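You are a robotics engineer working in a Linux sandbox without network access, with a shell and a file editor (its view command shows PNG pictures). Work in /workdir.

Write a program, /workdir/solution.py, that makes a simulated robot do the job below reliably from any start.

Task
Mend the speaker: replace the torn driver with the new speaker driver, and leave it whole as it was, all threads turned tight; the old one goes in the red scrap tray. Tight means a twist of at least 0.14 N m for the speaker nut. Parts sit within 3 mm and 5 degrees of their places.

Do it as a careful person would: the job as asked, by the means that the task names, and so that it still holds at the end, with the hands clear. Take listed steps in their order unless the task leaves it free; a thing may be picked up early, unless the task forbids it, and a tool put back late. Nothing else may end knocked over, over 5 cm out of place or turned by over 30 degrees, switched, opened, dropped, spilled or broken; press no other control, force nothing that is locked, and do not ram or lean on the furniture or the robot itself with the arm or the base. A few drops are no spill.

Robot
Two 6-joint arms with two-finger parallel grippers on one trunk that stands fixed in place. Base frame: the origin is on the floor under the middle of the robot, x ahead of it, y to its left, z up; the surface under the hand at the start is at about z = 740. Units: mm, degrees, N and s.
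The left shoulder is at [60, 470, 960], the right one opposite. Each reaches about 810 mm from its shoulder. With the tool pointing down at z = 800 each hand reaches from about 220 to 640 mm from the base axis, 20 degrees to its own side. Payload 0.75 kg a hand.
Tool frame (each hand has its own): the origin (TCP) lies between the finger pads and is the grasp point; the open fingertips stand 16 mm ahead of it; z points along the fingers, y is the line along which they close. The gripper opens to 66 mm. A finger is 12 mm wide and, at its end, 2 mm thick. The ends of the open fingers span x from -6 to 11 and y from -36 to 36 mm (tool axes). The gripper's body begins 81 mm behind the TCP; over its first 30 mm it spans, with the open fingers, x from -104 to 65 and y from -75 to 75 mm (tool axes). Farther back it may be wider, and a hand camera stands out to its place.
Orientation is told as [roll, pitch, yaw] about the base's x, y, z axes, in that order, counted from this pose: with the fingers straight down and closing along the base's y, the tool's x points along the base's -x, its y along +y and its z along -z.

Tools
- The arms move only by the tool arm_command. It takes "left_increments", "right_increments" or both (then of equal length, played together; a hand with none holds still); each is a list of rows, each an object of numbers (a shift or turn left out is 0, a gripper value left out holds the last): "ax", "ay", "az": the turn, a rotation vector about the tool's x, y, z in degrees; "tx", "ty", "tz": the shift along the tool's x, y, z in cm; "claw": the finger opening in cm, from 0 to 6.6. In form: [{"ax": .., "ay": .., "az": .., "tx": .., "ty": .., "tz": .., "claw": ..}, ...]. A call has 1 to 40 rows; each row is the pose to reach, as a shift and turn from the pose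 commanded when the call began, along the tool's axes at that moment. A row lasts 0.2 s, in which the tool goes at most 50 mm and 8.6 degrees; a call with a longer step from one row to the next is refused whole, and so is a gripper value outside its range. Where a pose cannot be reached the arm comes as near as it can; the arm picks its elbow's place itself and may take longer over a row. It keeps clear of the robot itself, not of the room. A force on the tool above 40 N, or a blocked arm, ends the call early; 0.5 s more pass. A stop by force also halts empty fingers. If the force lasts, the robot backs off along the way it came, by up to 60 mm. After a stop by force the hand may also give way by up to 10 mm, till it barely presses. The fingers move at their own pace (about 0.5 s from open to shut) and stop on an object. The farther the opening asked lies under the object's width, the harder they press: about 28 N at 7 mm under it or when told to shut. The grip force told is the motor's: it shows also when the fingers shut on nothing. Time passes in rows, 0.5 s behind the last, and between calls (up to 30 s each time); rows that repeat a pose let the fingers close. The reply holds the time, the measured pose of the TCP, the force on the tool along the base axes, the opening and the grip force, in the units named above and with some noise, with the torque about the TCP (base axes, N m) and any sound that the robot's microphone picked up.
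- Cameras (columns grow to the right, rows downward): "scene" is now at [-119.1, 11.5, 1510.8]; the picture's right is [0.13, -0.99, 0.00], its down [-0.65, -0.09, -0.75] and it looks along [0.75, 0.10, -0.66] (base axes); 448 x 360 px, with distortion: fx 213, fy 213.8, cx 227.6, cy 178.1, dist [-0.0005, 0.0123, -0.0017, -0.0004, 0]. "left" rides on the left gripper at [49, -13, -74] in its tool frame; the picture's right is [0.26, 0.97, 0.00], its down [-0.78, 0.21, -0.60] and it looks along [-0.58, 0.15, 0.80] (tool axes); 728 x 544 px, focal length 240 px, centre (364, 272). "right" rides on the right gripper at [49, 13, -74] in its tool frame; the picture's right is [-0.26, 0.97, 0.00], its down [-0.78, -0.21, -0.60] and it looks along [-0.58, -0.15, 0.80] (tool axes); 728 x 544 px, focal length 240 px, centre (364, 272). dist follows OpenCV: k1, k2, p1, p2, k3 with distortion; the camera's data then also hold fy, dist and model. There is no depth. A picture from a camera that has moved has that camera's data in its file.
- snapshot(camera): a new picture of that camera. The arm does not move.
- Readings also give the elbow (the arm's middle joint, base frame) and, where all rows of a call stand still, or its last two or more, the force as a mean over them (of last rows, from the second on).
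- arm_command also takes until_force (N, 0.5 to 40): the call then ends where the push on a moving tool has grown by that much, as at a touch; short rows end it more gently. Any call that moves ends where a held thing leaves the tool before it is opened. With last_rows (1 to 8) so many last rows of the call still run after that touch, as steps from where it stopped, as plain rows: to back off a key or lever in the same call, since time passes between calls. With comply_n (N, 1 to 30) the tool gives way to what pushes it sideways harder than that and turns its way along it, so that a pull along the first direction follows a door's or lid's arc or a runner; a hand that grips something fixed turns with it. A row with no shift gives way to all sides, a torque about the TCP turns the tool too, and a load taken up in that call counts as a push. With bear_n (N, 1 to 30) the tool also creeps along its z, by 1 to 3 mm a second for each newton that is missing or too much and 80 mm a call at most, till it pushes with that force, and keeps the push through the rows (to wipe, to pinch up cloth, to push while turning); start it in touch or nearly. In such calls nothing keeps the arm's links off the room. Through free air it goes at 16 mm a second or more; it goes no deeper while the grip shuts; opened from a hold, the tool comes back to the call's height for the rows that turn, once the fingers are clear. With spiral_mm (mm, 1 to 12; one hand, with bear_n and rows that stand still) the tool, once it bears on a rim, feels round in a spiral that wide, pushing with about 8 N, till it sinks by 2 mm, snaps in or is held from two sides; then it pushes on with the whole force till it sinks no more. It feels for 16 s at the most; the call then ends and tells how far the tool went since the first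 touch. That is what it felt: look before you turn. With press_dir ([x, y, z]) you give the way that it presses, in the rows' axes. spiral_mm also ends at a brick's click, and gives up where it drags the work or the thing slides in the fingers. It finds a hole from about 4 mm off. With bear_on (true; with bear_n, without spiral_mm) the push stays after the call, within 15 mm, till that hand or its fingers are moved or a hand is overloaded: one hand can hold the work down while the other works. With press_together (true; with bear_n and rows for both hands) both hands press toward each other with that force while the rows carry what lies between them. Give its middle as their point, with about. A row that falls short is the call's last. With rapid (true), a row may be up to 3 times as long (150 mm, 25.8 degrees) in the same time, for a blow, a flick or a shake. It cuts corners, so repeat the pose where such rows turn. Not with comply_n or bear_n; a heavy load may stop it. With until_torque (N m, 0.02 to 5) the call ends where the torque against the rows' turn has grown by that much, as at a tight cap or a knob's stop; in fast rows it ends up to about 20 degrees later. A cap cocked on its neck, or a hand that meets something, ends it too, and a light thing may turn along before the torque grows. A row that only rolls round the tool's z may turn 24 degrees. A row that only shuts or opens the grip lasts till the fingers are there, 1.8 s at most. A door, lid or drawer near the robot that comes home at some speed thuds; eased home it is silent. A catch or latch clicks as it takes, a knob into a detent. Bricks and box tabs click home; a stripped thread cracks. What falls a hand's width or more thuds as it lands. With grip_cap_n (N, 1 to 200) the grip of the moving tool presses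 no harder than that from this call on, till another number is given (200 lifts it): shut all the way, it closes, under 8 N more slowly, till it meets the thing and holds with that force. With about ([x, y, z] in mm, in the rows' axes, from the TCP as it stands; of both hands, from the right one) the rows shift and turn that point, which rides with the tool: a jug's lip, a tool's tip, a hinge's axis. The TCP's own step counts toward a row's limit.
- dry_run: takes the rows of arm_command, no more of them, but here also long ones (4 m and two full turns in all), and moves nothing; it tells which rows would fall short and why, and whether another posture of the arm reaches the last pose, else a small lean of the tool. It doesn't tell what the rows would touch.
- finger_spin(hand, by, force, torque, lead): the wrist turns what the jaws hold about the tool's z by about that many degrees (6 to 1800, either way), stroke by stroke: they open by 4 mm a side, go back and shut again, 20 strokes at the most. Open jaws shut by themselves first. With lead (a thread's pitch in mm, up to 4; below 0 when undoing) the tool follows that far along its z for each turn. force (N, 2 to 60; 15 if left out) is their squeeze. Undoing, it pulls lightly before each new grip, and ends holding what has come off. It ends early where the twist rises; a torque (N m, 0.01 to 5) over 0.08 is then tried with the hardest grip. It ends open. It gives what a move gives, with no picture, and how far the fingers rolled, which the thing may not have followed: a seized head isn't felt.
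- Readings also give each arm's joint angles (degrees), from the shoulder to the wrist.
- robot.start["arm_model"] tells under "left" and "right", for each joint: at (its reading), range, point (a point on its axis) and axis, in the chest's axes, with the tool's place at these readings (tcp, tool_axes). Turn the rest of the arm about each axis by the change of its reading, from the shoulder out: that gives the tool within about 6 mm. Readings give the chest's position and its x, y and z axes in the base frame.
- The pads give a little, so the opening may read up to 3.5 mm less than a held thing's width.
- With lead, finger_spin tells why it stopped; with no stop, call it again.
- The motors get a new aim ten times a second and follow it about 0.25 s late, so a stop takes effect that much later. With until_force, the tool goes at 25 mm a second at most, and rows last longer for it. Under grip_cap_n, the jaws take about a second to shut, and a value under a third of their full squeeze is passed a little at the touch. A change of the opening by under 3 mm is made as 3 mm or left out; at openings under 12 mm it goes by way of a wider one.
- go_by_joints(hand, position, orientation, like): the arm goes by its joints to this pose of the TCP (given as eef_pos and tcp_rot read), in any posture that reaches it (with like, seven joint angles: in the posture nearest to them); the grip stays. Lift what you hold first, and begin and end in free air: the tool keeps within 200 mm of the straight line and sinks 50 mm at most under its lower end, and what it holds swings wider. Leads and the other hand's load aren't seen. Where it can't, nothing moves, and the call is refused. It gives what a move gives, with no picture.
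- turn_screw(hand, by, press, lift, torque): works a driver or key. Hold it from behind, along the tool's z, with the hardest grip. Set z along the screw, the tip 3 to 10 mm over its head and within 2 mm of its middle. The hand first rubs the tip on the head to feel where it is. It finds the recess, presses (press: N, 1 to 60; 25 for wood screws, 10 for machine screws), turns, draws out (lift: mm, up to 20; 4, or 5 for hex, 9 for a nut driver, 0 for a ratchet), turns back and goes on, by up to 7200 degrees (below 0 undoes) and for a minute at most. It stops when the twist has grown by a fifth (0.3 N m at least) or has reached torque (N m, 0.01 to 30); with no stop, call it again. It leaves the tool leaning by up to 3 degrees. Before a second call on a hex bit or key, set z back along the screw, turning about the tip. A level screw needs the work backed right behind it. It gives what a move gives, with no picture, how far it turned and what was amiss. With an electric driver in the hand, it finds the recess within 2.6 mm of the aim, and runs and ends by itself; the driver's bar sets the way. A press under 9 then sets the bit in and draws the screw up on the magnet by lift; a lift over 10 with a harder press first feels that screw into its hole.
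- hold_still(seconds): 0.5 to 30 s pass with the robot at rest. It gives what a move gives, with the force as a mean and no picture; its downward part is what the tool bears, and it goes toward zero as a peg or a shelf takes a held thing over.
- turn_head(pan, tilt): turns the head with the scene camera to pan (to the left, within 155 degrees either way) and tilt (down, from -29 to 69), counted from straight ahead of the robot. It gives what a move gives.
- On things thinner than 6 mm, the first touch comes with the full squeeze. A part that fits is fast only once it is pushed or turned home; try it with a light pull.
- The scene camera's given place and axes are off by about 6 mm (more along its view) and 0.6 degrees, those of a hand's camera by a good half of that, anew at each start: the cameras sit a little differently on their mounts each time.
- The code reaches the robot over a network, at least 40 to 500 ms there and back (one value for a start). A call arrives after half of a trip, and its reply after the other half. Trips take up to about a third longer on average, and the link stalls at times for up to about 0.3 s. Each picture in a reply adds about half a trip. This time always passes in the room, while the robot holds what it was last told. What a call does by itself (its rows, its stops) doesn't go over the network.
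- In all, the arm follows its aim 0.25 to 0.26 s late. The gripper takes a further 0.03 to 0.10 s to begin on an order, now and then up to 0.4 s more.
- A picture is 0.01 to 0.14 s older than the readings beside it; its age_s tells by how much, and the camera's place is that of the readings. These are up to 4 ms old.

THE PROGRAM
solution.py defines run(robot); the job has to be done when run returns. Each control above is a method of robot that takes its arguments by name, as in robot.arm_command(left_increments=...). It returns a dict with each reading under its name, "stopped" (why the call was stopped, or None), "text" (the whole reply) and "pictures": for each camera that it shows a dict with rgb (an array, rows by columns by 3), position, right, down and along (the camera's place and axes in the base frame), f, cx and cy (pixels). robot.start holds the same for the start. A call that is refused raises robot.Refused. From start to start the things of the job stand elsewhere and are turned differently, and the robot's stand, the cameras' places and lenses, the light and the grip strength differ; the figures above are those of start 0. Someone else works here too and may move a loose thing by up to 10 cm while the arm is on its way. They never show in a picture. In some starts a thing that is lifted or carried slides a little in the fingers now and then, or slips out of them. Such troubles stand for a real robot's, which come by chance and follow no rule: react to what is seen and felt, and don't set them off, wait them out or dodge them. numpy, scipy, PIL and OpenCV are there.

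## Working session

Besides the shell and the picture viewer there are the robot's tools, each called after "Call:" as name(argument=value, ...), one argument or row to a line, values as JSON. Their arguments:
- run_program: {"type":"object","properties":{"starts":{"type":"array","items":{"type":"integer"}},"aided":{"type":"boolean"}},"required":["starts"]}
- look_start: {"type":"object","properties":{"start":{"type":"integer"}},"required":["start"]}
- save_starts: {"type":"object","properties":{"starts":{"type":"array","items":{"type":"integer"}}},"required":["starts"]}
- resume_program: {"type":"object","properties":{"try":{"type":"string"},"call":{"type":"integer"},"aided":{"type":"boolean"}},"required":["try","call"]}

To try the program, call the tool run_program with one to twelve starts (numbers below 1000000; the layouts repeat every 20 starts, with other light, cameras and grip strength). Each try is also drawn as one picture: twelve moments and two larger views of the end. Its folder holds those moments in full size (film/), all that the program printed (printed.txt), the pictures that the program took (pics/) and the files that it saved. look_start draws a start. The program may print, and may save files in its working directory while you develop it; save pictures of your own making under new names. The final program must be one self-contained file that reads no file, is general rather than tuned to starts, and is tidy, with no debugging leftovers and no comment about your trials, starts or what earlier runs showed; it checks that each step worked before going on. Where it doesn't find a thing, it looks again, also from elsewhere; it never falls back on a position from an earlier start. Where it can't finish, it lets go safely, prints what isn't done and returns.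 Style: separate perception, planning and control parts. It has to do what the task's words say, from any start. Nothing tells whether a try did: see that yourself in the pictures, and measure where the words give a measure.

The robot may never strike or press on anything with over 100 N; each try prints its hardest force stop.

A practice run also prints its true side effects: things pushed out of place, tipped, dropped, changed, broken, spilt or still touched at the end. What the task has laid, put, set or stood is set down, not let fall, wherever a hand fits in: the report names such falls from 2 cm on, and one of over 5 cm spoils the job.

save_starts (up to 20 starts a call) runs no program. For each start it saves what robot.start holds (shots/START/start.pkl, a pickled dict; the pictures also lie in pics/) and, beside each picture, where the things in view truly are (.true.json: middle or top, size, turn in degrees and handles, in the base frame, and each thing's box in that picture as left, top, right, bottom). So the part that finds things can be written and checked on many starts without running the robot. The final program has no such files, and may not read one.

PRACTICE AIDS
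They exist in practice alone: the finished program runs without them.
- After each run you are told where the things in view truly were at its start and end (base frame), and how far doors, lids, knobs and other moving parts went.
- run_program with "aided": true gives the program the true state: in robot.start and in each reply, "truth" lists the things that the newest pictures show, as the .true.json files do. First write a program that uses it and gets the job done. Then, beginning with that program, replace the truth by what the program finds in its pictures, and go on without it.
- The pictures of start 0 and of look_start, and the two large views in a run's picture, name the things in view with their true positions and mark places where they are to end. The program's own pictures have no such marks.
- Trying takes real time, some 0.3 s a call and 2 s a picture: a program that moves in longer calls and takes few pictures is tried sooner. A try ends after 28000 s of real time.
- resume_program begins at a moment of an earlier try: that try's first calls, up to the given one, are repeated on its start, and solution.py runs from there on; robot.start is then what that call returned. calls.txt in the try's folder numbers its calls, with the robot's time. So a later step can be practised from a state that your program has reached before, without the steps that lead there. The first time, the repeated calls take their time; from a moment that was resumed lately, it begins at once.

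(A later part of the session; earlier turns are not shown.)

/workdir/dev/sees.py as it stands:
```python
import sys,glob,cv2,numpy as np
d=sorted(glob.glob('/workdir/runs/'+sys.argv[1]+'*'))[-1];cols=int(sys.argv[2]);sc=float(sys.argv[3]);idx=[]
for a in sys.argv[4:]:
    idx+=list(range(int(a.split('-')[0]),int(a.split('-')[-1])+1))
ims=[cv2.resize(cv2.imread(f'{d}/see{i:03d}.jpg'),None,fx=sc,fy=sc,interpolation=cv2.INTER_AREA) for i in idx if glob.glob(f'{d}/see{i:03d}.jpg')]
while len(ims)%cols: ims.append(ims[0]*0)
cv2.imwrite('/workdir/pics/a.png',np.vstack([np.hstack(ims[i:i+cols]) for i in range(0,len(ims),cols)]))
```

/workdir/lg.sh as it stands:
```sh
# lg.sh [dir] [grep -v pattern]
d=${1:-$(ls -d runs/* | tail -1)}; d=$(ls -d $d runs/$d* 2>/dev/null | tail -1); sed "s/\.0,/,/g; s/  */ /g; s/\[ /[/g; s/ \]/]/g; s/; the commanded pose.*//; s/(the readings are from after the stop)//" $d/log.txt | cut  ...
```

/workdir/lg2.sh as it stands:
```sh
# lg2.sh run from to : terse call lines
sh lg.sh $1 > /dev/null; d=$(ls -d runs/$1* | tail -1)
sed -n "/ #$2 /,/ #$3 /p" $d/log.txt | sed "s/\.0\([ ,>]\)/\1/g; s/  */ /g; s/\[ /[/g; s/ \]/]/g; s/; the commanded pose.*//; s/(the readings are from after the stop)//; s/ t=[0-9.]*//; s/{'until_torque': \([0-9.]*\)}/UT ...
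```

```bash
cd /workdir && sed -n '/STEP 10/,/SEE 69/p' runs/030_start24/log.txt | sed "s/\.0\([ ,>]\)/\1/g; s/  */ /g; s/lag=.*g=[0-9.]*//" | cut -c1-220; sed -n '/SEE 32 /,/STEP 5/p' runs/030_start24/log.txt | sed "s/\.0\([ ,>]\)/\1/g; s/  */ /g; s/lag=.*g=[0-9.]*//" | cut -c1-220; cat runs/030_start24/printed.txt | tail -30
```

```text
==== STEP 10 screwing the first nut on call 339 real 945 cpu 51
 l #340 t=901.6 n=30 p=[235.4 154.9 837.9] q6=1  <body 346 114 789 y-85 t0> <clamp 345 115 815 y-85 t0> <nut 313 266 756 y-104 t0>
SEE 64 l nut n=28 share=0.68 step [-3. 2.1 -3.7 0.3 0.1 -0. ] surprise 9
 at [231.9 156.8 750. ] 90.2 off [-0.4 -0.4 -0.4 4.3 -3. 0.3] err [ 8.9 -8.2] 0.0
 l #342 t=904.6 n=3 p=[235.8 153. 809.8] q6=1  left hand out of reach, approached as far as the arm can: row 2 (row 2: the arm would meet the robot's body; short by 5 mm and 0 degrees) <body 346 114 789 y-85 t0> <clamp 3
SEE 65 l nut n=28 share=1.00 step [ 89.8 100.5 2.7 -0.1 -0.5 -0. ] surprise 104838
 at [320.8 257.9 750. ] 90.3 off [-0.5 -0.2 -0.4 4.5 -3.1 0.3] err [ 7.8 -8.1] 0.0
TROUBLE the nut has been moved 
 l #344 t=907.3 n=2 p=[235.1 153.5 810.3] q6=1  <body 346 114 789 y-85 t0> <clamp 345 115 815 y-85 t0> <nut 313 266 756 y-104 t0> <nut 223 165 756 y-143 t0>
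 l #345 t=908.5 n=3 p=[235.4 153. 847.1] q6=1  <body 346 114 789 y-85 t0> <clamp 345 115 815 y-85 t0> <nut 313 266 756 y-104 t0> <nut 223 165 756 y-143 t0>
 l #346 t=911.1 n=9 p=[322.8 253.6 842.3] q6=-21  <body 346 114 789 y-85 t0> <clamp 345 115 815 y-85 t0> <nut 313 266 756 y-104 t0> <nut 223 165 756 y-143 t0>
SEE 66 l nut n=11 share=1.00 step [ 1.1 -1.1 0.2 -0.1 -0. -0. ] surprise 1
 at [321.5 257.5 750. ] 90.1 off [-0.5 -0.2 -0.4 4.5 -3.1 0.1] err [ 8.5 -8.5] 0.0
 l #348 t=913.8 n=3 p=[324.6 253.5 792.3] q6=-21  <body 346 114 789 y-85 t0> <clamp 345 115 815 y-85 t0> <nut 313 266 756 y-104 t0> <nut 223 165 756 y-143 t0>
SEE 67 l nut n=9 share=0.89 step [ 0.5 0.7 0.1 -0. -0. 0. ] surprise 4
 at [321.7 258.3 750. ] 90.1 off [-0.4 -0.2 -0.3 4.3 -3.1 0.3] err [ 8.7 -7.7] 0.0
 l #350 t=919.4 n=19 p=[324. 254.2 792.7] q6=-22  <body 346 114 789 y-85 t0> <clamp 345 115 815 y-85 t0> <nut 313 266 756 y-104 t0> <nut 223 165 756 y-143 t0>
 settle [-0.7 1.5 -5.7 0.6 0.3 0.4]
 l #351 t=923.9 n=19 p=[323.4 256.3 788.4] q6=-21  <body 346 114 789 y-85 t0> <clamp 345 115 815 y-85 t0> <nut 313 266 756 y-104 t0> <nut 223 165 756 y-143 t0>
 settle [-0.2 -0.6 -1.4 0. 0.1 -0.1]
 l #352 t=929.3 n=24 p=[323.9 254.8 769.9] q6=-21  <body 346 114 789 y-85 t0> <clamp 345 115 815 y-85 t0> <nut 313 266 756 y-104 t0> <nut 223 165 756 y-143 t0>
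 settle [-0.7 1. -1.9 0.3 0.3 -0.2]
 l #353 t=933.8 n=19 p=[323.2 255.2 767.1] q6=-21  <body 346 114 789 y-85 t0> <clamp 345 115 815 y-85 t0> <nut 313 266 756 y-104 t0> <nut 223 165 756 y-143 t0>
 settle [ 0. 0.5 0.9 -0.1 -0.2 -0.1]
 l #354 t=935 n=2 p=[323.6 254.8 767. ] q6=-21  <body 346 114 789 y-85 t0> <clamp 345 115 815 y-85 t0> <nut 312 265 757 y-104 t1> <nut 223 165 756 y-143 t0>
SEE 68 l nut n=21 share=0.90 held [-1.5 0.1 -0.3 -0. 0. 0. ]
 l #356 t=941 n=23 p=[323. 254.9 780.9] q6=-21  <body 346 114 789 y-85 t0> <clamp 345 115 815 y-85 t0> <nut 311 265 771 y-104 t1> <nut 223 165 756 y-143 t0>
 l #357 t=949.1 n=37 p=[358.1 38.6 849.7] q6=149  <body 346 114 789 y-85 t0> <clamp 345 115 815 y-85 t0> <nut 350 45 840 y50 t1> <nut 223 165 756 y-143 t0>
 l #358 t=953.6 n=19 p=[357.1 40.6 848.1] q6=149  <body 346 114 789 y-85 t0> <clamp 345 115 815 y-85 t0> <nut 350 47 838 y50 t1> <nut 223 165 756 y-143 t0>
SEE 69 l nut n=21 share=0.81 held [ 0.1 -0.2 -0.3 -0. -0.3 -0. ]
SEE 32 l speaker n=100 share=1.00 step [ 3.4 2.6 -1. 0.3 0.1 4.1] surprise 2
 at [356.7 103.1 750. ] 94 off [-0.2 -0.1 -0.4 4. -3.2 0.1] err [ 8.7 -10.9] -2.0
 l #239 t=635.3 n=12 p=[325.1 259.6 788. ] q6=126  <body 348 114 789 y-84 t0> <nut 314 266 773 y-103 t2>
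SEE 33 l nut n=21 share=1.00 held [ 0.1 -0. -0. -0. 0. -0. ]
 l #241 t=638.1 n=8 p=[323.4 259.7 770.6] q6=125  <body 348 114 789 y-84 t0> <nut 313 266 756 y-104 t2> <nut 223 165 756 y-143 t0>
 l #242 t=639.4 n=3 p=[323.3 259.5 770.5] q6=125  <body 348 114 789 y-84 t0> <nut 313 266 756 y-104 t1> <nut 223 165 756 y-143 t0>
 l #243 t=640.4 n=2 p=[322.3 257.8 771.1] q6=125  <body 348 114 789 y-84 t0> <nut 313 266 756 y-104 t0> <nut 223 165 756 y-143 t0>
 l #244 t=641.8 n=4 p=[323.4 255.3 799.1] q6=125  <body 348 114 789 y-84 t0> <nut 313 266 756 y-104 t0> <nut 223 165 756 y-143 t0>
==== STEP 5 taking the clamp plate off call 244 real 723 cpu 34
The speaker is mended and the torn driver lies in the scrap tray.
```

```bash
cd /workdir && python3 dev/sees.py 030_start24 3 0.6 64-67 73 78 && ls runs/030_start24 | head -30
```

```text
calls.txt
ck00.pkl
ck01.pkl
ck02.pkl
ck03.pkl
ck04.pkl
ck05.pkl
ck06.pkl
ck07.pkl
ck08.pkl
ck09.pkl
ck10.pkl
ck11.pkl
ck12.pkl
ck13.pkl
ck14.pkl
ck15.pkl
film
film.png
log.txt
pics
printed.txt
see001.jpg
see002.jpg
see003.jpg
see004.jpg
see005.jpg
see006.jpg
see007.jpg
see008.jpg
```

View /workdir/pics/a.png

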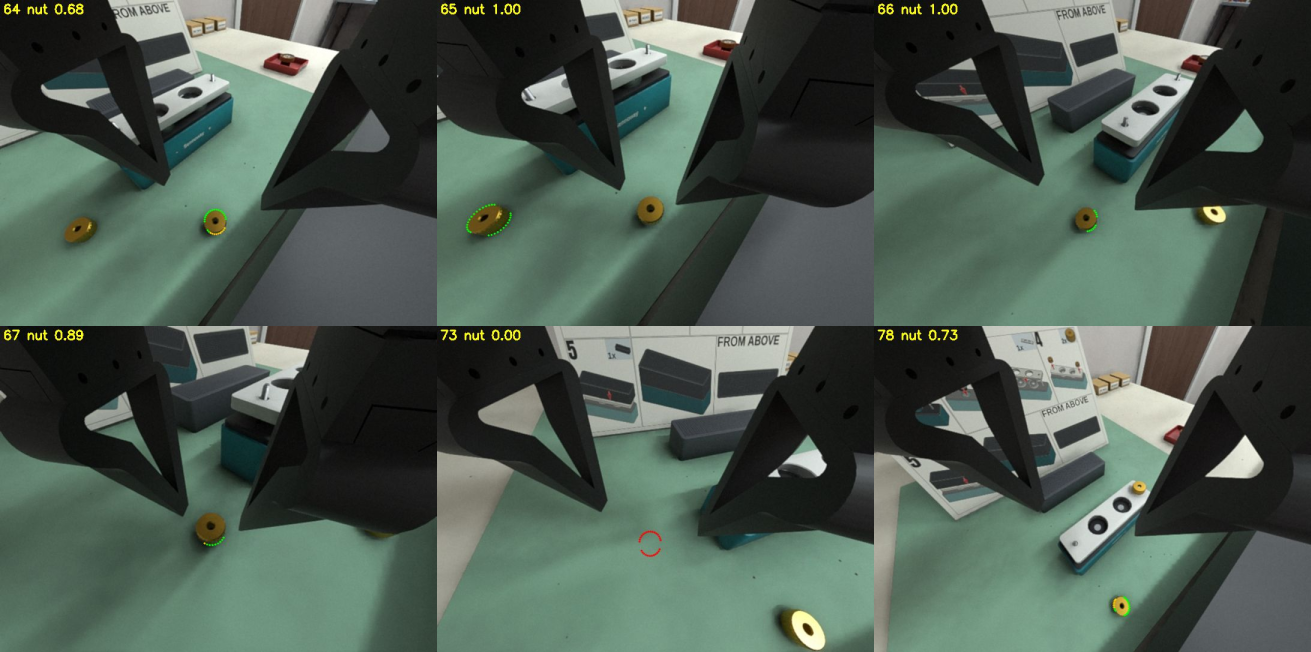

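```bash
cd /workdir; grep -h ' #342 ' runs/030_start24/log.txt | cut -c1-600; cat dev/plancheck.py | head -60; cat dev/env.py dev/off.py | head -80
```

```text
  l #342 t=904.6 n=3 p=[235.8 153.  809.8] q6=1 lag=[ 0.2  3.9  1.   0.6 -3.8 -0.3] F=[ 1.3 -0.2  2.4] T=[ 0.04 -0.04 -0.04] w=38.0 g=0.0  left hand out of reach, approached as far as the arm can: row 2 (row 2: the arm would meet the robot's body; short by 5.0 mm and 0.0 degrees) <body 346.0 114.0 789.0 y-85.0 t0> <clamp 345.0 115.0 815.0 y-85.0 t0> <nut 313.0 266.0 756.0 y-104.0 t0> <nut 223.0 165.0 756.0 y-143.0 t0>
exec(open('/workdir/dev/env.py').read())
import builtins
class R: pass
def calls(): return 0
def P(p): return None if p is None else (tuple(int(v) for v in p.p[:2]),round(p.yaw))
for i in (map(int,sys.argv[1:]) if sys.argv[1:] else range(20)):
    r=R();r.start=start(i);T=truths(i);L,Rr=Hand(r,'left'),Hand(r,'right');kit=Kit()
    b=T['work board'];s=T['speaker body'];d=T['speaker driver'];t=T['scrap tray']
    kit.speaker.pose=Pose.level([*s['centre'][:2],BOARD],90+wrap(s['yaw']-90,180));kit.spare.pose=Pose.level([*d['centre'][:2],BOARD]);kit.tray.pose=Pose.level([*t['centre'][:2],TABLE],t['yaw'])
    bench=Bench.__new__(Bench);bench.kit=kit
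    x, y = np.meshgrid(np.arange(200, 680, CELL), np.arange(-330, 600, CELL), indexing="ij");bench.cells=np.dstack([x, y, np.full(x.shape, BOARD)])
    loc=Pose.level(b['centre'],b['yaw']+90).local(bench.cells);bench.free=np.uint8((loc[...,0]>-265)&(loc[...,0]<77-30)&(np.abs(loc[...,1])<305))
    work=bench.work_place();out=[f"{i} w{P(work)[0]}"];t0=time.time()
    def lean(c): return round(np.degrees(np.arccos(abs(c.grip.R[2,2]))))
    def C(h,th,tg,into=False):
        c=plan_carry(kit,h,th,tg,into);return f"{h.side[0]}{lean(c)}" if c else 'FAIL'
    blocked=work_footprints(kit,work);H=[L,Rr]
    def hand_on(th,near,fp=()):
        try: h,pl=plan_handing(bench,H,th,L,near,fp)
        except TypeError: out.append('FAIL '+th.name);return
        out.append(f"{th.name[:3]} {P(th.pose)[0] if th.pose else ''}>{P(pl)[0]}{'' if pl.yaw else 'X'} {'' if h.held else C(h,th,pl)}");th.pose=pl
    if touches(kit.spare,blocked) or not can_take(kit,L,kit.spare,kit.spare.pose): hand_on(kit.spare,kit.spare.pose.p[:2],blocked)
    out.append('spk '+(C(L,kit.speaker,work) if plan_carry(kit,L,kit.speaker,work) else C(Rr,kit.speaker,work)));kit.speaker.pose=work
    def aside(part,off,lean=0):
        kit.set_seated(part,False);L.held=part;L.hold=grip_pose(part,0,lean).inverse();hand_on(part,work.apply([*off,0])[:2]);L.held=None
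    aside(kit.grille,(0,-110),-22);aside(kit.nuts[0],(135,30));aside(kit.nuts[1],(135,30));aside(kit.plate,(200,-60))
    for x in(-27.,27.): kit.set_well(x);out.append(C(Rr,kit.torn,kit.tray.pose.raised(4)))
    kit.set_seated(kit.torn,False)
    for part in(kit.spare,kit.plate,*kit.nuts,kit.grille):
        if C(L,part,work@part.seat,True)=='FAIL': hand_on(part,RELAY_PLACE)
        out.append(C(L,part,work@part.seat,True));kit.set_seated(part,True)
    print('|'.join(out).replace(', ',','),round(time.time()-t0,1))
import glob,os,pickle,json,sys,time
os.chdir('/tmp')
for _f in sorted(glob.glob('/workdir/src/[1-9]*.py')): exec(compile(open(_f).read(),_f,'exec'))
os.chdir('/workdir')
def note(*a): print(*a)
np.set_printoptions(precision=2,suppress=True,linewidth=220)
def start(i): return pickle.load(open(f'/workdir/shots/{i}/start.pkl','rb'))
def truths(i):
    d={}
    for c in ['scene','left','right']:
        for t in json.load(open(f'/workdir/shots/{i}/pics/000_{c}.true.json'))['things']: d[t['name']]=t
    return d
def dots(im,uv,col,r=1):
    for q in np.asarray(uv).reshape(-1,2):
        if np.abs(q).max()<3000: cv2.circle(im,(int(q[0]*8),int(q[1]*8)),int(8*r),col,-1,cv2.LINE_AA,3)
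def grid(ims,cols,out,sc=1.0):
    ims=[cv2.resize(i,None,fx=sc,fy=sc,interpolation=cv2.INTER_AREA if sc<1 else cv2.INTER_CUBIC) if sc!=1 else i for i in ims]
    while len(ims)%cols: ims.append(ims[0]*0)
    cv2.imwrite(out,np.vstack([np.hstack(ims[i:i+cols]) for i in range(0,len(ims),cols)]))
def mkview(d,offset=None,chain=None):
    tool=chain.pose(d['q']+(d['offset'] if offset is None else offset));m=Pose(*d['mount'])
    b=board_colour(d['pic']['rgb'])
    v=View(d['pic'],tool@m,b,[(s,m.inverse()) for s in finger_solids(d['w'])]);v.tool=tool;return v
def draw(v,outline,m,im=None,screens=(),sc=1):
    if im is None:
        im=np.clip(v.rgb[:,:,::-1],0,255).astype(np.uint8).copy()
        if sc!=1: im=cv2.resize(im,None,fx=sc,fy=sc,interpolation=cv2.INTER_CUBIC)
    P,n,s,f=edge_shifts(v,outline,m.pose,2.5,screens)
    if len(P):
        uv=(v.project(P)+.5)*sc-.5;ok=f&(np.abs(s)<1);dots(im,uv[ok],(0,255,0),1);dots(im,uv[f&~ok],(0,200,255),1);dots(im,uv[~f],(0,0,255),1)
    return im
exec(open('/workdir/dev/env.py').read())
import re
class Run:
    def __init__(s,p,side='left'):
        s.dir=sorted(glob.glob('/workdir/runs/'+p+'*'))[-1];s.st=pickle.load(open(s.dir+'/start.pkl','rb'));s.side=side
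        s.mount=fit_mount(side,s.st['pictures'][side],66.1)[0];s.chain=Chain(s.st,side);s.log=open(s.dir+'/log.txt').read().split('\n')
        F=sorted(glob.glob(s.dir+'/pics/*.png'),key=lambda f:int(os.path.basename(f).split('_')[0]));K=[int(l.split()[0]) for l in open(s.dir+'/calls.txt') if 'snapshot' in l]
        s.files=dict(zip(K[::-1],F[::-1]))
    def pic(s,k):
        f=s.files[k];p=json.load(open(f[:-3]+'json'));p['rgb']=cv2.imread(f)[:,:,::-1].copy();return p
    def before(s,k):
        for l in s.log[::-1]:
            m=re.match(r'\s+'+s.side[0]+r' #(\d+) ',l)
            if m and int(m[1])<k:
                tr=[(t[0],np.array([float(x) for x in t[1:4]]),float(t[4]),float(t[5])) for t in re.findall(r'<(\w+) (\S+) (\S+) (\S+) y(\S+) t(\S+)>',l)]
                return dict(p=np.array([float(x) for x in re.search(r'p=\[([^\]]*)\]',l)[1].split()]),w=float(re.search(r' w=(\S+)',l)[1]),truth=tr)
    def view(s,k):
        p=s.pic(k);b=s.before(k);v=View(p,s.mount,board_colour(p['rgb']),[(x,s.mount.inverse()) for x in finger_solids(b['w'])]);v.b=b;return v
def zoom(v,items,c,half=60,sc=6):
    im=cv2.resize(np.clip(v.raw if hasattr(v,'raw') else v.rgb,0,255).astype(np.uint8)[:,:,::-1].copy(),None,fx=sc,fy=sc,interpolation=cv2.INTER_CUBIC)
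    for o,m,scr in items: draw(v,o,m,im,scr,sc)
    x,y=(np.array(c)*sc).astype(int);h=half*sc
    return cv2.rotate(im[max(0,y-h):y+h,max(0,x-h):x+h],cv2.ROTATE_180)
```

```bash
cd /workdir && for r in 029_start13 030_start24 030_start29; do echo == $r; grep -h 'XERR\|proud\|==== STEP\|WRING' runs/$r/log.txt | sed 's/  */ /g; s/\[ /[/g; s/ \]/]/g' | awk '/XERR/{printf "%s", substr($0,6); next} /proud/{if (last!=1) printf " | p%s tw%s\n", $2,$4; next} {print}' | cut -c1-170 | grep -v '^ | p' ; done | head -130
```

```text
== 029_start13
==== STEP 3 exp1 call 81 real 240 cpu 1
[-0.22 -0.92 -0.][-0.35 -1.92 0.15][0.55 -1.13 2.54][0.3 -1.46 -0.82][-0.1 -0.01 -0.46][0.41 -0.53 -0.52]==== STEP 4 exp2 call 168 real 790 cpu 6
== 030_start24
==== STEP 0 finding the speaker and the new driver call 0 real 0 cpu 1
==== STEP 1 bringing the speaker within reach of both hands call 8 real 21 cpu 9
==== STEP 2 taking the grille off call 44 real 102 cpu 14
==== STEP 3 taking the first nut off call 82 real 216 cpu 17
 [-0.5 -0.9 0.7] | p0.2 tw-0.09
 [3.7 -3.6 -1.7] [-1.5 1.6 0.1] | p0.8 tw-0.09
 [1.3 0.1 -2.2] | p1.39 tw-0.09
 [-1.3 0.9 -2.7] [-1.2 1.6 2.8] [-1. 0.5 1.5] | p1.99 tw-0.07
 [-0.1 -0.3 -3.6] [0.3 1. 3.6] [-0.5 -0.8 3.4] | p2.59 tw-0.08
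 [0.5 -0.3 -4.1] [-1.1 0. 1.9] | p3.19 tw-0.09
 [0.3 0. -4.5] [0.5 1.4 2.4] | p3.78 tw-0.1
 [1.1 0.5 -5.3] [-1.3 -0.2 4.2] [-1.1 -0.7 2.4] | p4.38 tw-0.05
 [1.8 0.9 -5.2] [-1.6 -0.5 3.6] [-0.3 -0.2 1.8] | p4.98 tw-0.03
 [0.2 0.7 -3.1] [-0.1 1. 1.5] | p5.0 tw-0.21
==== STEP 4 taking the second nut off call 153 real 456 cpu 24
 [-0.6 -0.1 -1.] | p0.2 tw-0.06
 [-0.6 0.1 -1.9] | p0.8 tw-0.1
 [-0.9 -0.9 -0.] | p1.39 tw-0.09
 [-0.1 -0.1 -0.3] | p1.99 tw-0.12
 [0.7 0.3 -0.1] | p2.59 tw-0.1
 [0.1 1.1 -1.6] | p3.18 tw-0.08
 [-0.1 -0.4 0.9] | p3.78 tw-0.1
 [0.5 -0.8 0.] | p4.38 tw-0.07
 [0.2 0.6 -0.] | p4.98 tw-0.03
 [-0.1 -0.5 0.3] | p5.0 tw-0.04
==== STEP 5 taking the clamp plate off call 244 real 723 cpu 34
==== STEP 6 finding the torn driver call 260 real 754 cpu 36
==== STEP 7 putting the torn driver in the scrap tray call 262 real 757 cpu 37
==== STEP 8 fitting the new driver call 287 real 804 cpu 41
==== STEP 9 fitting the clamp plate call 314 real 882 cpu 47
==== STEP 10 screwing the first nut on call 339 real 945 cpu 51
 [-0.6 -0.5 -5.6] [-0.2 0.5 2.8] [0.2 0.2 1.1] | p3.77 tw0.11
 [0.8 -1.3 -5.3] [0.1 0. 3.] [0.1 0.1 2.2] | p3.17 tw0.09
 [-0.1 -0.4 -5.1] [-0.9 1. 3.1] [0.2 -0.1 2.5] | p2.58 tw0.13
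 [0.4 -0.4 -4.5] [0.6 0.6 2.8] [-0.2 -0.2 1.] | p1.98 tw0.08
 [0. 0.1 -3.9] [-0.6 1.9 4.7] [-0.3 -1.2 1.3] | p1.38 tw0.11
 [2.6 2.9 -3.8] [-1.4 -1.2 1.5] | p0.78 tw0.12
 [0.9 0.6 -3.1] [-1.2 -1.2 1.9] | p0.5 tw0.11
==== STEP 11 screwing the second nut on and tight call 412 real 1228 cpu 61
 [-0. 1.3 -2.] | p3.79 tw0.07
 [0.4 0.9 -0.6] | p3.19 tw0.08
 [0.2 -0.1 -1.1] | p2.6 tw0.07
 [0.1 -0.1 -0.6] | p2.0 tw0.08
 [-0.9 -0.3 -0.3] | p1.4 tw0.04
 [-0.4 0.5 -0.7] | p0.8 tw0.1
 [1.4 -0.1 0.2] | p0.5 tw0.1
 [-0.4 -0.2 3.6] [-0.5 0.7 1.2] | p0.08 tw0.16
 [-0.2 -0.7 0.2] | p0.05 tw-0.2
WRING 0.094 [0.02 0.13 0.09 0.16 0.12 0.21 0.24] 0.192
==== STEP 12 screwing the first nut tight call 493 real 1590 cpu 78
 [0.6 -1.9 -0.4] [-0.5 0.7 0.3] | p0.38 tw-0.14
WRING 0.094 [0.03 -0. 0.01 -0.04 -0.01 0.02 0.02 0.01] 0.018
 [0.9 -0. -1.2] | p0.28 tw-0.22
WRING 0.094 [0.1 0.13 0.11 0.07 0.14 0.09 0.13 0.17 0.17 0.19 0.22] 0.191
==== STEP 13 pressing the grille on call 533 real 1751 cpu 80
==== STEP 14 putting the speaker back call 569 real 1865 cpu 93
==== STEP 15 drawing the hands back call 587 real 1922 cpu 95
== 030_start29
==== STEP 0 finding the speaker and the new driver call 0 real 0 cpu 1
==== STEP 1 bringing the speaker within reach of both hands call 8 real 21 cpu 9
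==== STEP 2 taking the grille off call 28 real 77 cpu 12
==== STEP 3 taking the first nut off call 66 real 207 cpu 15
 [-0. 1.7 2.1] | p0.2 tw-0.06
 [0.5 -1.9 -1.1] | p0.8 tw-0.08
 [1.8 -1.1 -1.8] [-0.5 2.9 -0.7] | p1.39 tw-0.06
 [0.1 -1. -2.2] | p1.99 tw-0.02
 [0.3 2.1 -2.8] [-2.2 -0.1 5.4] [-0.2 1.6 1.] | p2.59 tw-0.08
 [1.4 -0.8 -3.5] [-0.3 0.7 2.3] | p3.19 tw-0.04
 [-0.3 -1.4 -4.1] [-1.4 -0.3 3.4] [1.9 2.1 -0.] | p3.79 tw-0.07
 [-1.2 -1.2 -4.5] [0.2 -0.7 3.8] [-0.1 -0.2 -0.2] | p4.38 tw-0.05
 [0.8 0.8 -4.1] [0.1 0. 5.7] [0.1 0.7 -0.] | p4.98 tw-0.02
 [1.2 0.1 -5.6] [-0.9 -1.5 6.3] [-3. -0.6 3.] | p5.0 tw-0.06
==== STEP 4 taking the second nut off call 137 real 446 cpu 20
 [-1.4 -1.5 -0.2] | p0.2 tw-0.07
 [-2.2 0.4 -2.1] [0.1 0.2 1.5] | p0.8 tw-0.1
 [-0.9 -1.1 -2.1] | p1.4 tw-0.04
 [-1.2 0.1 -0.2] | p1.99 tw-0.08
 [-0.6 -1.2 -0.2] | p2.59 tw-0.07
 [0.8 1. -0.7] | p3.19 tw-0.09
 [-0.4 -0.1 1.1] | p3.79 tw-0.02
 [0.8 0.7 -1.2] | p4.38 tw-0.09
 [-0.9 0.2 -0.6] | p4.98 tw-0.07
 [-0.5 0.2 0.2] | p5.0 tw-0.06
```

```bash
cd /workdir && sh lg2.sh 030_start24 366 392 215 | grep -v 'XERR\|proud'; grep -h 'held' runs/030_start29/log.txt | cut -c1-120; sh lg2.sh 030_start29 186 190 260
```

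```text
 l #366 n=20 p=[356.6 38.6 840.6] q6=148 lag=[-0.1 0.1 0.4 -0.1 0. 0.2] F=[1.1 -1.8 1.1] T=[-0.02 -0.09 -0.07] w=20.4 g=33.7 <b 345 114 789 y-86 t0> <c 344 114 815 y-86 t0> <nut 350 44 831 y50 t0> 
STAGE 4 (0, 0) [-2.1 -0. -0.5 0.4 0.4 -0.3] [1.1 -1.8 1.1] true [-0.2 -0.1 5.] yaw 50 tilt 0 body [345, 114, 789.0] -86 0
 l #367 n=10 p=[357.1 38.2 840.6] q6=148 lag=[-0.1 0.7 0.2 -0.1 0. 0.1] F=[-0.9 1.4 3.8] T=[-0.04 0.07 -0.01] w=20.4 g=33.2 <b 345 114 789 y-86 t0> <c 344 114 815 y-86 t0> <nut 350 44 831 y50 t1> 
 l #368 n=17 p=[353.1 34.2 839.9] q6=-134 lag=[-0.2 -0.1 0.8 -0.1 -0.5 -0.2] F=[-0.6 -0.8 0.8] T=[-0.13 -0.08 0.05] w=20.4 g=33 {'rapid': True} <b 344 112 789 y-87 t0> <c 344 113 815 y-87 t0> <nut 348 42 830 y127 t0
 l #369 n=28 p=[353. 33.8 840.1] q6=-134 lag=[-0.1 -0.7 -0.1 0. -0.1 0.] F=[0.1 0.5 -4.6] T=[-0.11 0.06 0.] w=20.4 g=33 <b 344 112 790 y-87 t0> <c 344 112 816 y-87 t0> <nut 348 42 830 y126 t0> 
PULL 0.3 [0.1 0.5 -4.6]
 l #370 n=18 p=[351.9 33.3 839.9] q6=-134 lag=[-0.2 -0. 0. -0. -0. -0.2] F=[0.8 -2.3 1.] T=[0.06 0.08 0.06] w=20.4 g=32.7 <b 344 111 789 y-87 t0> <c 343 112 815 y-87 t0> <nut 347 41 830 y126 t0> 
 l #371 n=2 p=[351.9 34.1 839.9] q6=-134 lag=[0.1 -0.4 0.2 -0.1 -0.3 0.1] F=[0.3 -0.4 -1.] T=[-0.1 -0.02 -0.03] w=46.4 g=0.1 <b 344 111 789 y-87 t0> <c 343 112 815 y-87 t0> <nut 347 41 830 y126 t0> 
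 l #372 n=17 p=[354.8 35.3 836.8] q6=134 lag=[-0. -0.8 0.3 -0.1 -0. 0.4] F=[3.3 -5. -2.1] T=[-0.01 -0.08 -0.08] w=46.4 g=0.1 {'rapid': True} <b 344 111 789 y-87 t0> <c 343 112 815 y-87 t0> <nut 347 41 830 y126 t0> 
 l #373 n=17 p=[355.8 35.4 845.2] q6=135 lag=[-0. 0.3 -0.1 0.1 0. -0.1] F=[2.6 -3. -0.5] T=[0.07 0.03 0.] w=46.4 g=0 {'rapid': True} <b 344 111 789 y-87 t0> <c 343 112 815 y-87 t0> <nut 347 41 830 y126 t0> 
 l #374 n=17 p=[355.6 35.9 843.5] q6=135 lag=[-0. 0.1 0. 0.1 -0.1 -0.2] F=[-0.7 0.4 -1.3] T=[0.03 0.01 -0.03] w=46.4 g=0.1 {'rapid': True} <b 344 111 789 y-87 t0> <c 343 112 815 y-87 t0> <nut 347 41 830 y126 t0> 
 l #375 n=2 p=[355.3 35.8 843.6] q6=135 lag=[-0. 0.1 -0. 0.1 -0. -0.] F=[0.7 -3.3 0.7] T=[0.01 0.02 0.01] w=20.4 g=33.4 <b 344 111 790 y-87 t0> <c 344 112 816 y-87 t0> <nut 348 41 830 y127 t0> 
 l #376 n=16 p=[348.1 32.5 843.2] q6=-134 lag=[-0.3 0.4 0.1 -0.2 -0.4 -0.4] F=[-3.2 2.4 0.7] T=[-0.12 -0.05 0.1] w=20.4 g=33 {'rapid': True, 'until_torque': 0.12} <b 339 110 790 y-86 t1> <c 339 111 816 y-86 t1> <nut
 l #377 n=2 p=[349. 32.6 841.6] q6=-134 lag=[0.1 -0.1 0.2 -0.1 -0.1 0.3] F=[3.1 -4.9 0.2] T=[0.03 0.04 -0.03] w=46.4 g=0 <b 338 110 789 y-86 t0> <c 339 111 815 y-86 t0> <nut 343 40 830 y-143 t0> 
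 l #378 n=17 p=[350.5 36. 836.5] q6=134 lag=[-0. -0.6 0. -0. -0.1 0.5] F=[1.4 -1.9 -2.5] T=[-0.05 -0.01 -0.06] w=46.4 g=0.1 {'rapid': True} <b 338 110 789 y-86 t0> <c 339 111 815 y-86 t0> <nut 343 40 830 y-143 t0> 
 l #379 n=17 p=[351.6 35. 844.8] q6=135 lag=[0. 0.4 -0.1 -0. -0.1 -0.3] F=[0.9 -0.8 -0.3] T=[0.03 0.08 0.05] w=46.4 g=0 {'rapid': True} <b 338 110 789 y-86 t0> <c 339 111 815 y-86 t0> <nut 343 40 830 y-143 t0> 
 l #380 n=17 p=[351.7 35. 844.] q6=135 lag=[0. 0.4 -0.2 -0.1 0.1 -0.1] F=[0.4 -1.3 0.1] T=[0.02 0.07 -0.01] w=46.4 g=0.1 {'rapid': True} <b 338 110 789 y-86 t0> <c 339 111 815 y-86 t0> <nut 343 40 830 y-143 t0> 
 l #381 n=2 p=[351.5 35. 844.] q6=135 lag=[-0. 0.2 -0.1 0.1 0.1 -0.2] F=[-0.2 -0.7 0.] T=[0. -0.06 -0.04] w=20.4 g=33 <b 339 110 790 y-86 t1> <c 339 111 816 y-86 t1> <nut 344 40 830 y-143 t1> 
 l #382 n=16 p=[345.6 31.2 843.4] q6=-134 lag=[-0.2 0.3 0.4 -0.2 -0.5 -0.2] F=[-1.6 -0.1 2.5] T=[-0.09 -0.1 0.08] w=20.4 g=32.8 {'rapid': True, 'until_torque': 0.12} <b 334 109 789 y-84 t0> <c 334 109 815 y-84 t0> <
 l #383 n=2 p=[346.3 30.6 842.7] q6=-134 lag=[0.1 0. 0.3 -0.1 -0.2 0.1] F=[1.3 -1.8 -0.1] T=[-0.02 0.02 -0.01] w=46.4 g=0 <b 334 109 789 y-84 t0> <c 334 109 815 y-84 t0> <nut 341 39 829 y-53 t0> 
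 l #384 n=17 p=[348.7 33.6 836.1] q6=134 lag=[-0. -0.8 0.4 -0. -0.2 0.2] F=[2.4 -3.5 -2.6] T=[-0.04 0.01 -0.06] w=46.4 g=0 {'rapid': True} <b 334 109 789 y-84 t0> <c 334 109 815 y-84 t0> <nut 341 39 829 y-53 t0> 
 l #385 n=17 p=[350. 32.6 844.2] q6=135 lag=[-0. 0.4 -0.1 0.1 0.3 -0.2] F=[3.2 -4.2 -0.7] T=[0.04 0.03 -0.01] w=46.4 g=0.1 {'rapid': True} <b 334 109 789 y-84 t0> <c 334 109 815 y-84 t0> <nut 341 39 829 y-53 t0> 
 l #386 n=17 p=[349. 33.8 843.6] q6=135 lag=[-0. 0.3 -0.1 0.1 -0.1 -0.1] F=[0.2 -1. -0.8] T=[0.04 0.02 -0.05] w=46.4 g=0 {'rapid': True} <b 334 109 789 y-84 t0> <c 334 109 815 y-84 t0> <nut 341 39 829 y-53 t0> 
 l #387 n=2 p=[348.6 33.8 843.6] q6=135 lag=[-0. 0.1 -0. -0. -0.1 -0.1] F=[0.6 -0.9 0.9] T=[0.03 0.07 -0.04] w=20.4 g=32.9 <b 334 109 789 y-84 t0> <c 334 109 815 y-84 t0> <nut 341 39 829 y-53 t0> 
 l #388 n=16 p=[342.4 30.6 842.8] q6=-134 lag=[-0.2 0.4 0.4 -0.2 -0.6 -0.3] F=[-0.1 -3.3 5.5] T=[0.1 0.07 0.14] w=20.4 g=32.9 {'rapid': True, 'until_torque': 0.12} <b 331 108 789 y-84 t0> <c 331 109 815 y-84 t0> <nu
 l #389 n=2 p=[343.4 30.4 841.2] q6=-134 lag=[0.1 0. 0.1 0. 0.1 0.1] F=[3. -4.4 -0.6] T=[0.03 0.06 -0.01] w=46.4 g=0.1 <b 331 108 789 y-84 t0> <c 331 109 815 y-84 t0> <nut 338 38 828 y36 t0> 
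 l #390 n=17 p=[345.7 33.5 836.1] q6=134 lag=[0. -0.5 0.1 -0. 0.1 0.2] F=[1.3 -2.8 -1.3] T=[-0.02 0.03 -0.04] w=46.4 g=0.1 {'rapid': True} <b 331 108 789 y-84 t0> <c 331 107 815 y-84 t0> <nut 338 38 828 y36 t0> 
 l #391 n=17 p=[346.7 33.4 843.3] q6=135 lag=[0.1 0.3 0. 0.1 -0.2 -0.] F=[-0.4 1.7 -1.] T=[0. 0.08 -0.02] w=46.4 g=0 {'rapid': True} <b 331 108 789 y-84 t0> <c 330 107 815 y-83 t0> <nut 338 38 828 y36 t0> 
 l #392 n=17 p=[345.7 32.8 841.6] q6=135 lag=[0. 0.1 0. -0.2 -0.1 -0.1] F=[-0.6 1.5 -1.] T=[-0.09 0.01 -0.02] w=46.4 g=0.1 {'rapid': True} <b 331 108 789 y-84 t0> <c 330 107 815 y-83 t0> <nut 338 38 828 y36 t0> 
SEE 5 l speaker n=59 share=0.61 held [-0.3  0.1 -0.1 -0.  -0.3  0.1]
SEE 6 l speaker n=59 share=0.90 held [-0.1 -0.1  0.   0.1 -0.  -0. ]
SEE 12 l grille n=64 share=0.62 held [-0.5 -0.2 -0.4  0.1  0.2  0.3]
SEE 15 l nut n=22 share=1.00 held [-2.5 -0.1  2.   1.1 -0.4  0. ]
SEE 17 l nut n=22 share=1.00 held [-0.1 -0.1  0.1 -0.1  0.3  0. ]
SEE 20 l nut n=22 share=1.00 held [-0.3 -0.1  0.1 -0.  -0.1  0. ]
  l #190 t=510.8 n=7 p=[327.2  70.2 897.9] q6=146 lag=[0. 0. 0. 0. 0. 0.] F=[-0.3  1.5 -0.4] T=[-0.02 -0.04  0.02] w=0.0
 l #186 n=16 p=[322.3 151.9 844.5] q6=134 lag=[-0.1 0.3 -0.2 -0.2 0.1 1.1] F=[2.4 -2.3 -1.4] T=[-0.01 -0.04 -0.06] w=20.4 g=32.9 {'rapid': True} <b 340 79 789 y-82 t0> <nut 331 149 832 y-81 t0> 
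 proud 5 twist -0.06
 l #187 n=28 p=[323.4 148.6 851.] q6=133 lag=[-0.1 0.4 -0.3 -0.2 0.3 0.5] F=[1.5 -1.3 -1.4] T=[0. 0.04 0.] w=20.4 g=33 <b 340 79 789 y-82 t0> <nut 332 145 839 y-82 t1> 
PULL 6.5 [1.5 -1.3 -1.4]
SEE 20 l nut n=22 share=1.00 held [-0.3 -0.1 0.1 -0. -0.1 0.]
 l #189 n=22 p=[322.2 148.3 864.7] q6=133 lag=[-0.1 0.5 -0.5 -0.1 0.4 0.4] F=[1.6 -0.9 -1.1] T=[0.02 0. -0.06] w=20.4 g=32.8 <b 340 79 789 y-82 t0> <nut 331 145 853 y-82 t1> 
 l #190 n=7 p=[327.2 70.2 897.9] q6=146 lag=[0. 0. 0. 0. 0. 0.] F=[-0.3 1.5 -0.4] T=[-0.02 -0.04 0.02] w=0 g=25.5 STOP7 the held thing left the tool <b 340 79 789 y-82 t0> <nut 338 105 815 y-61 t0> 
```

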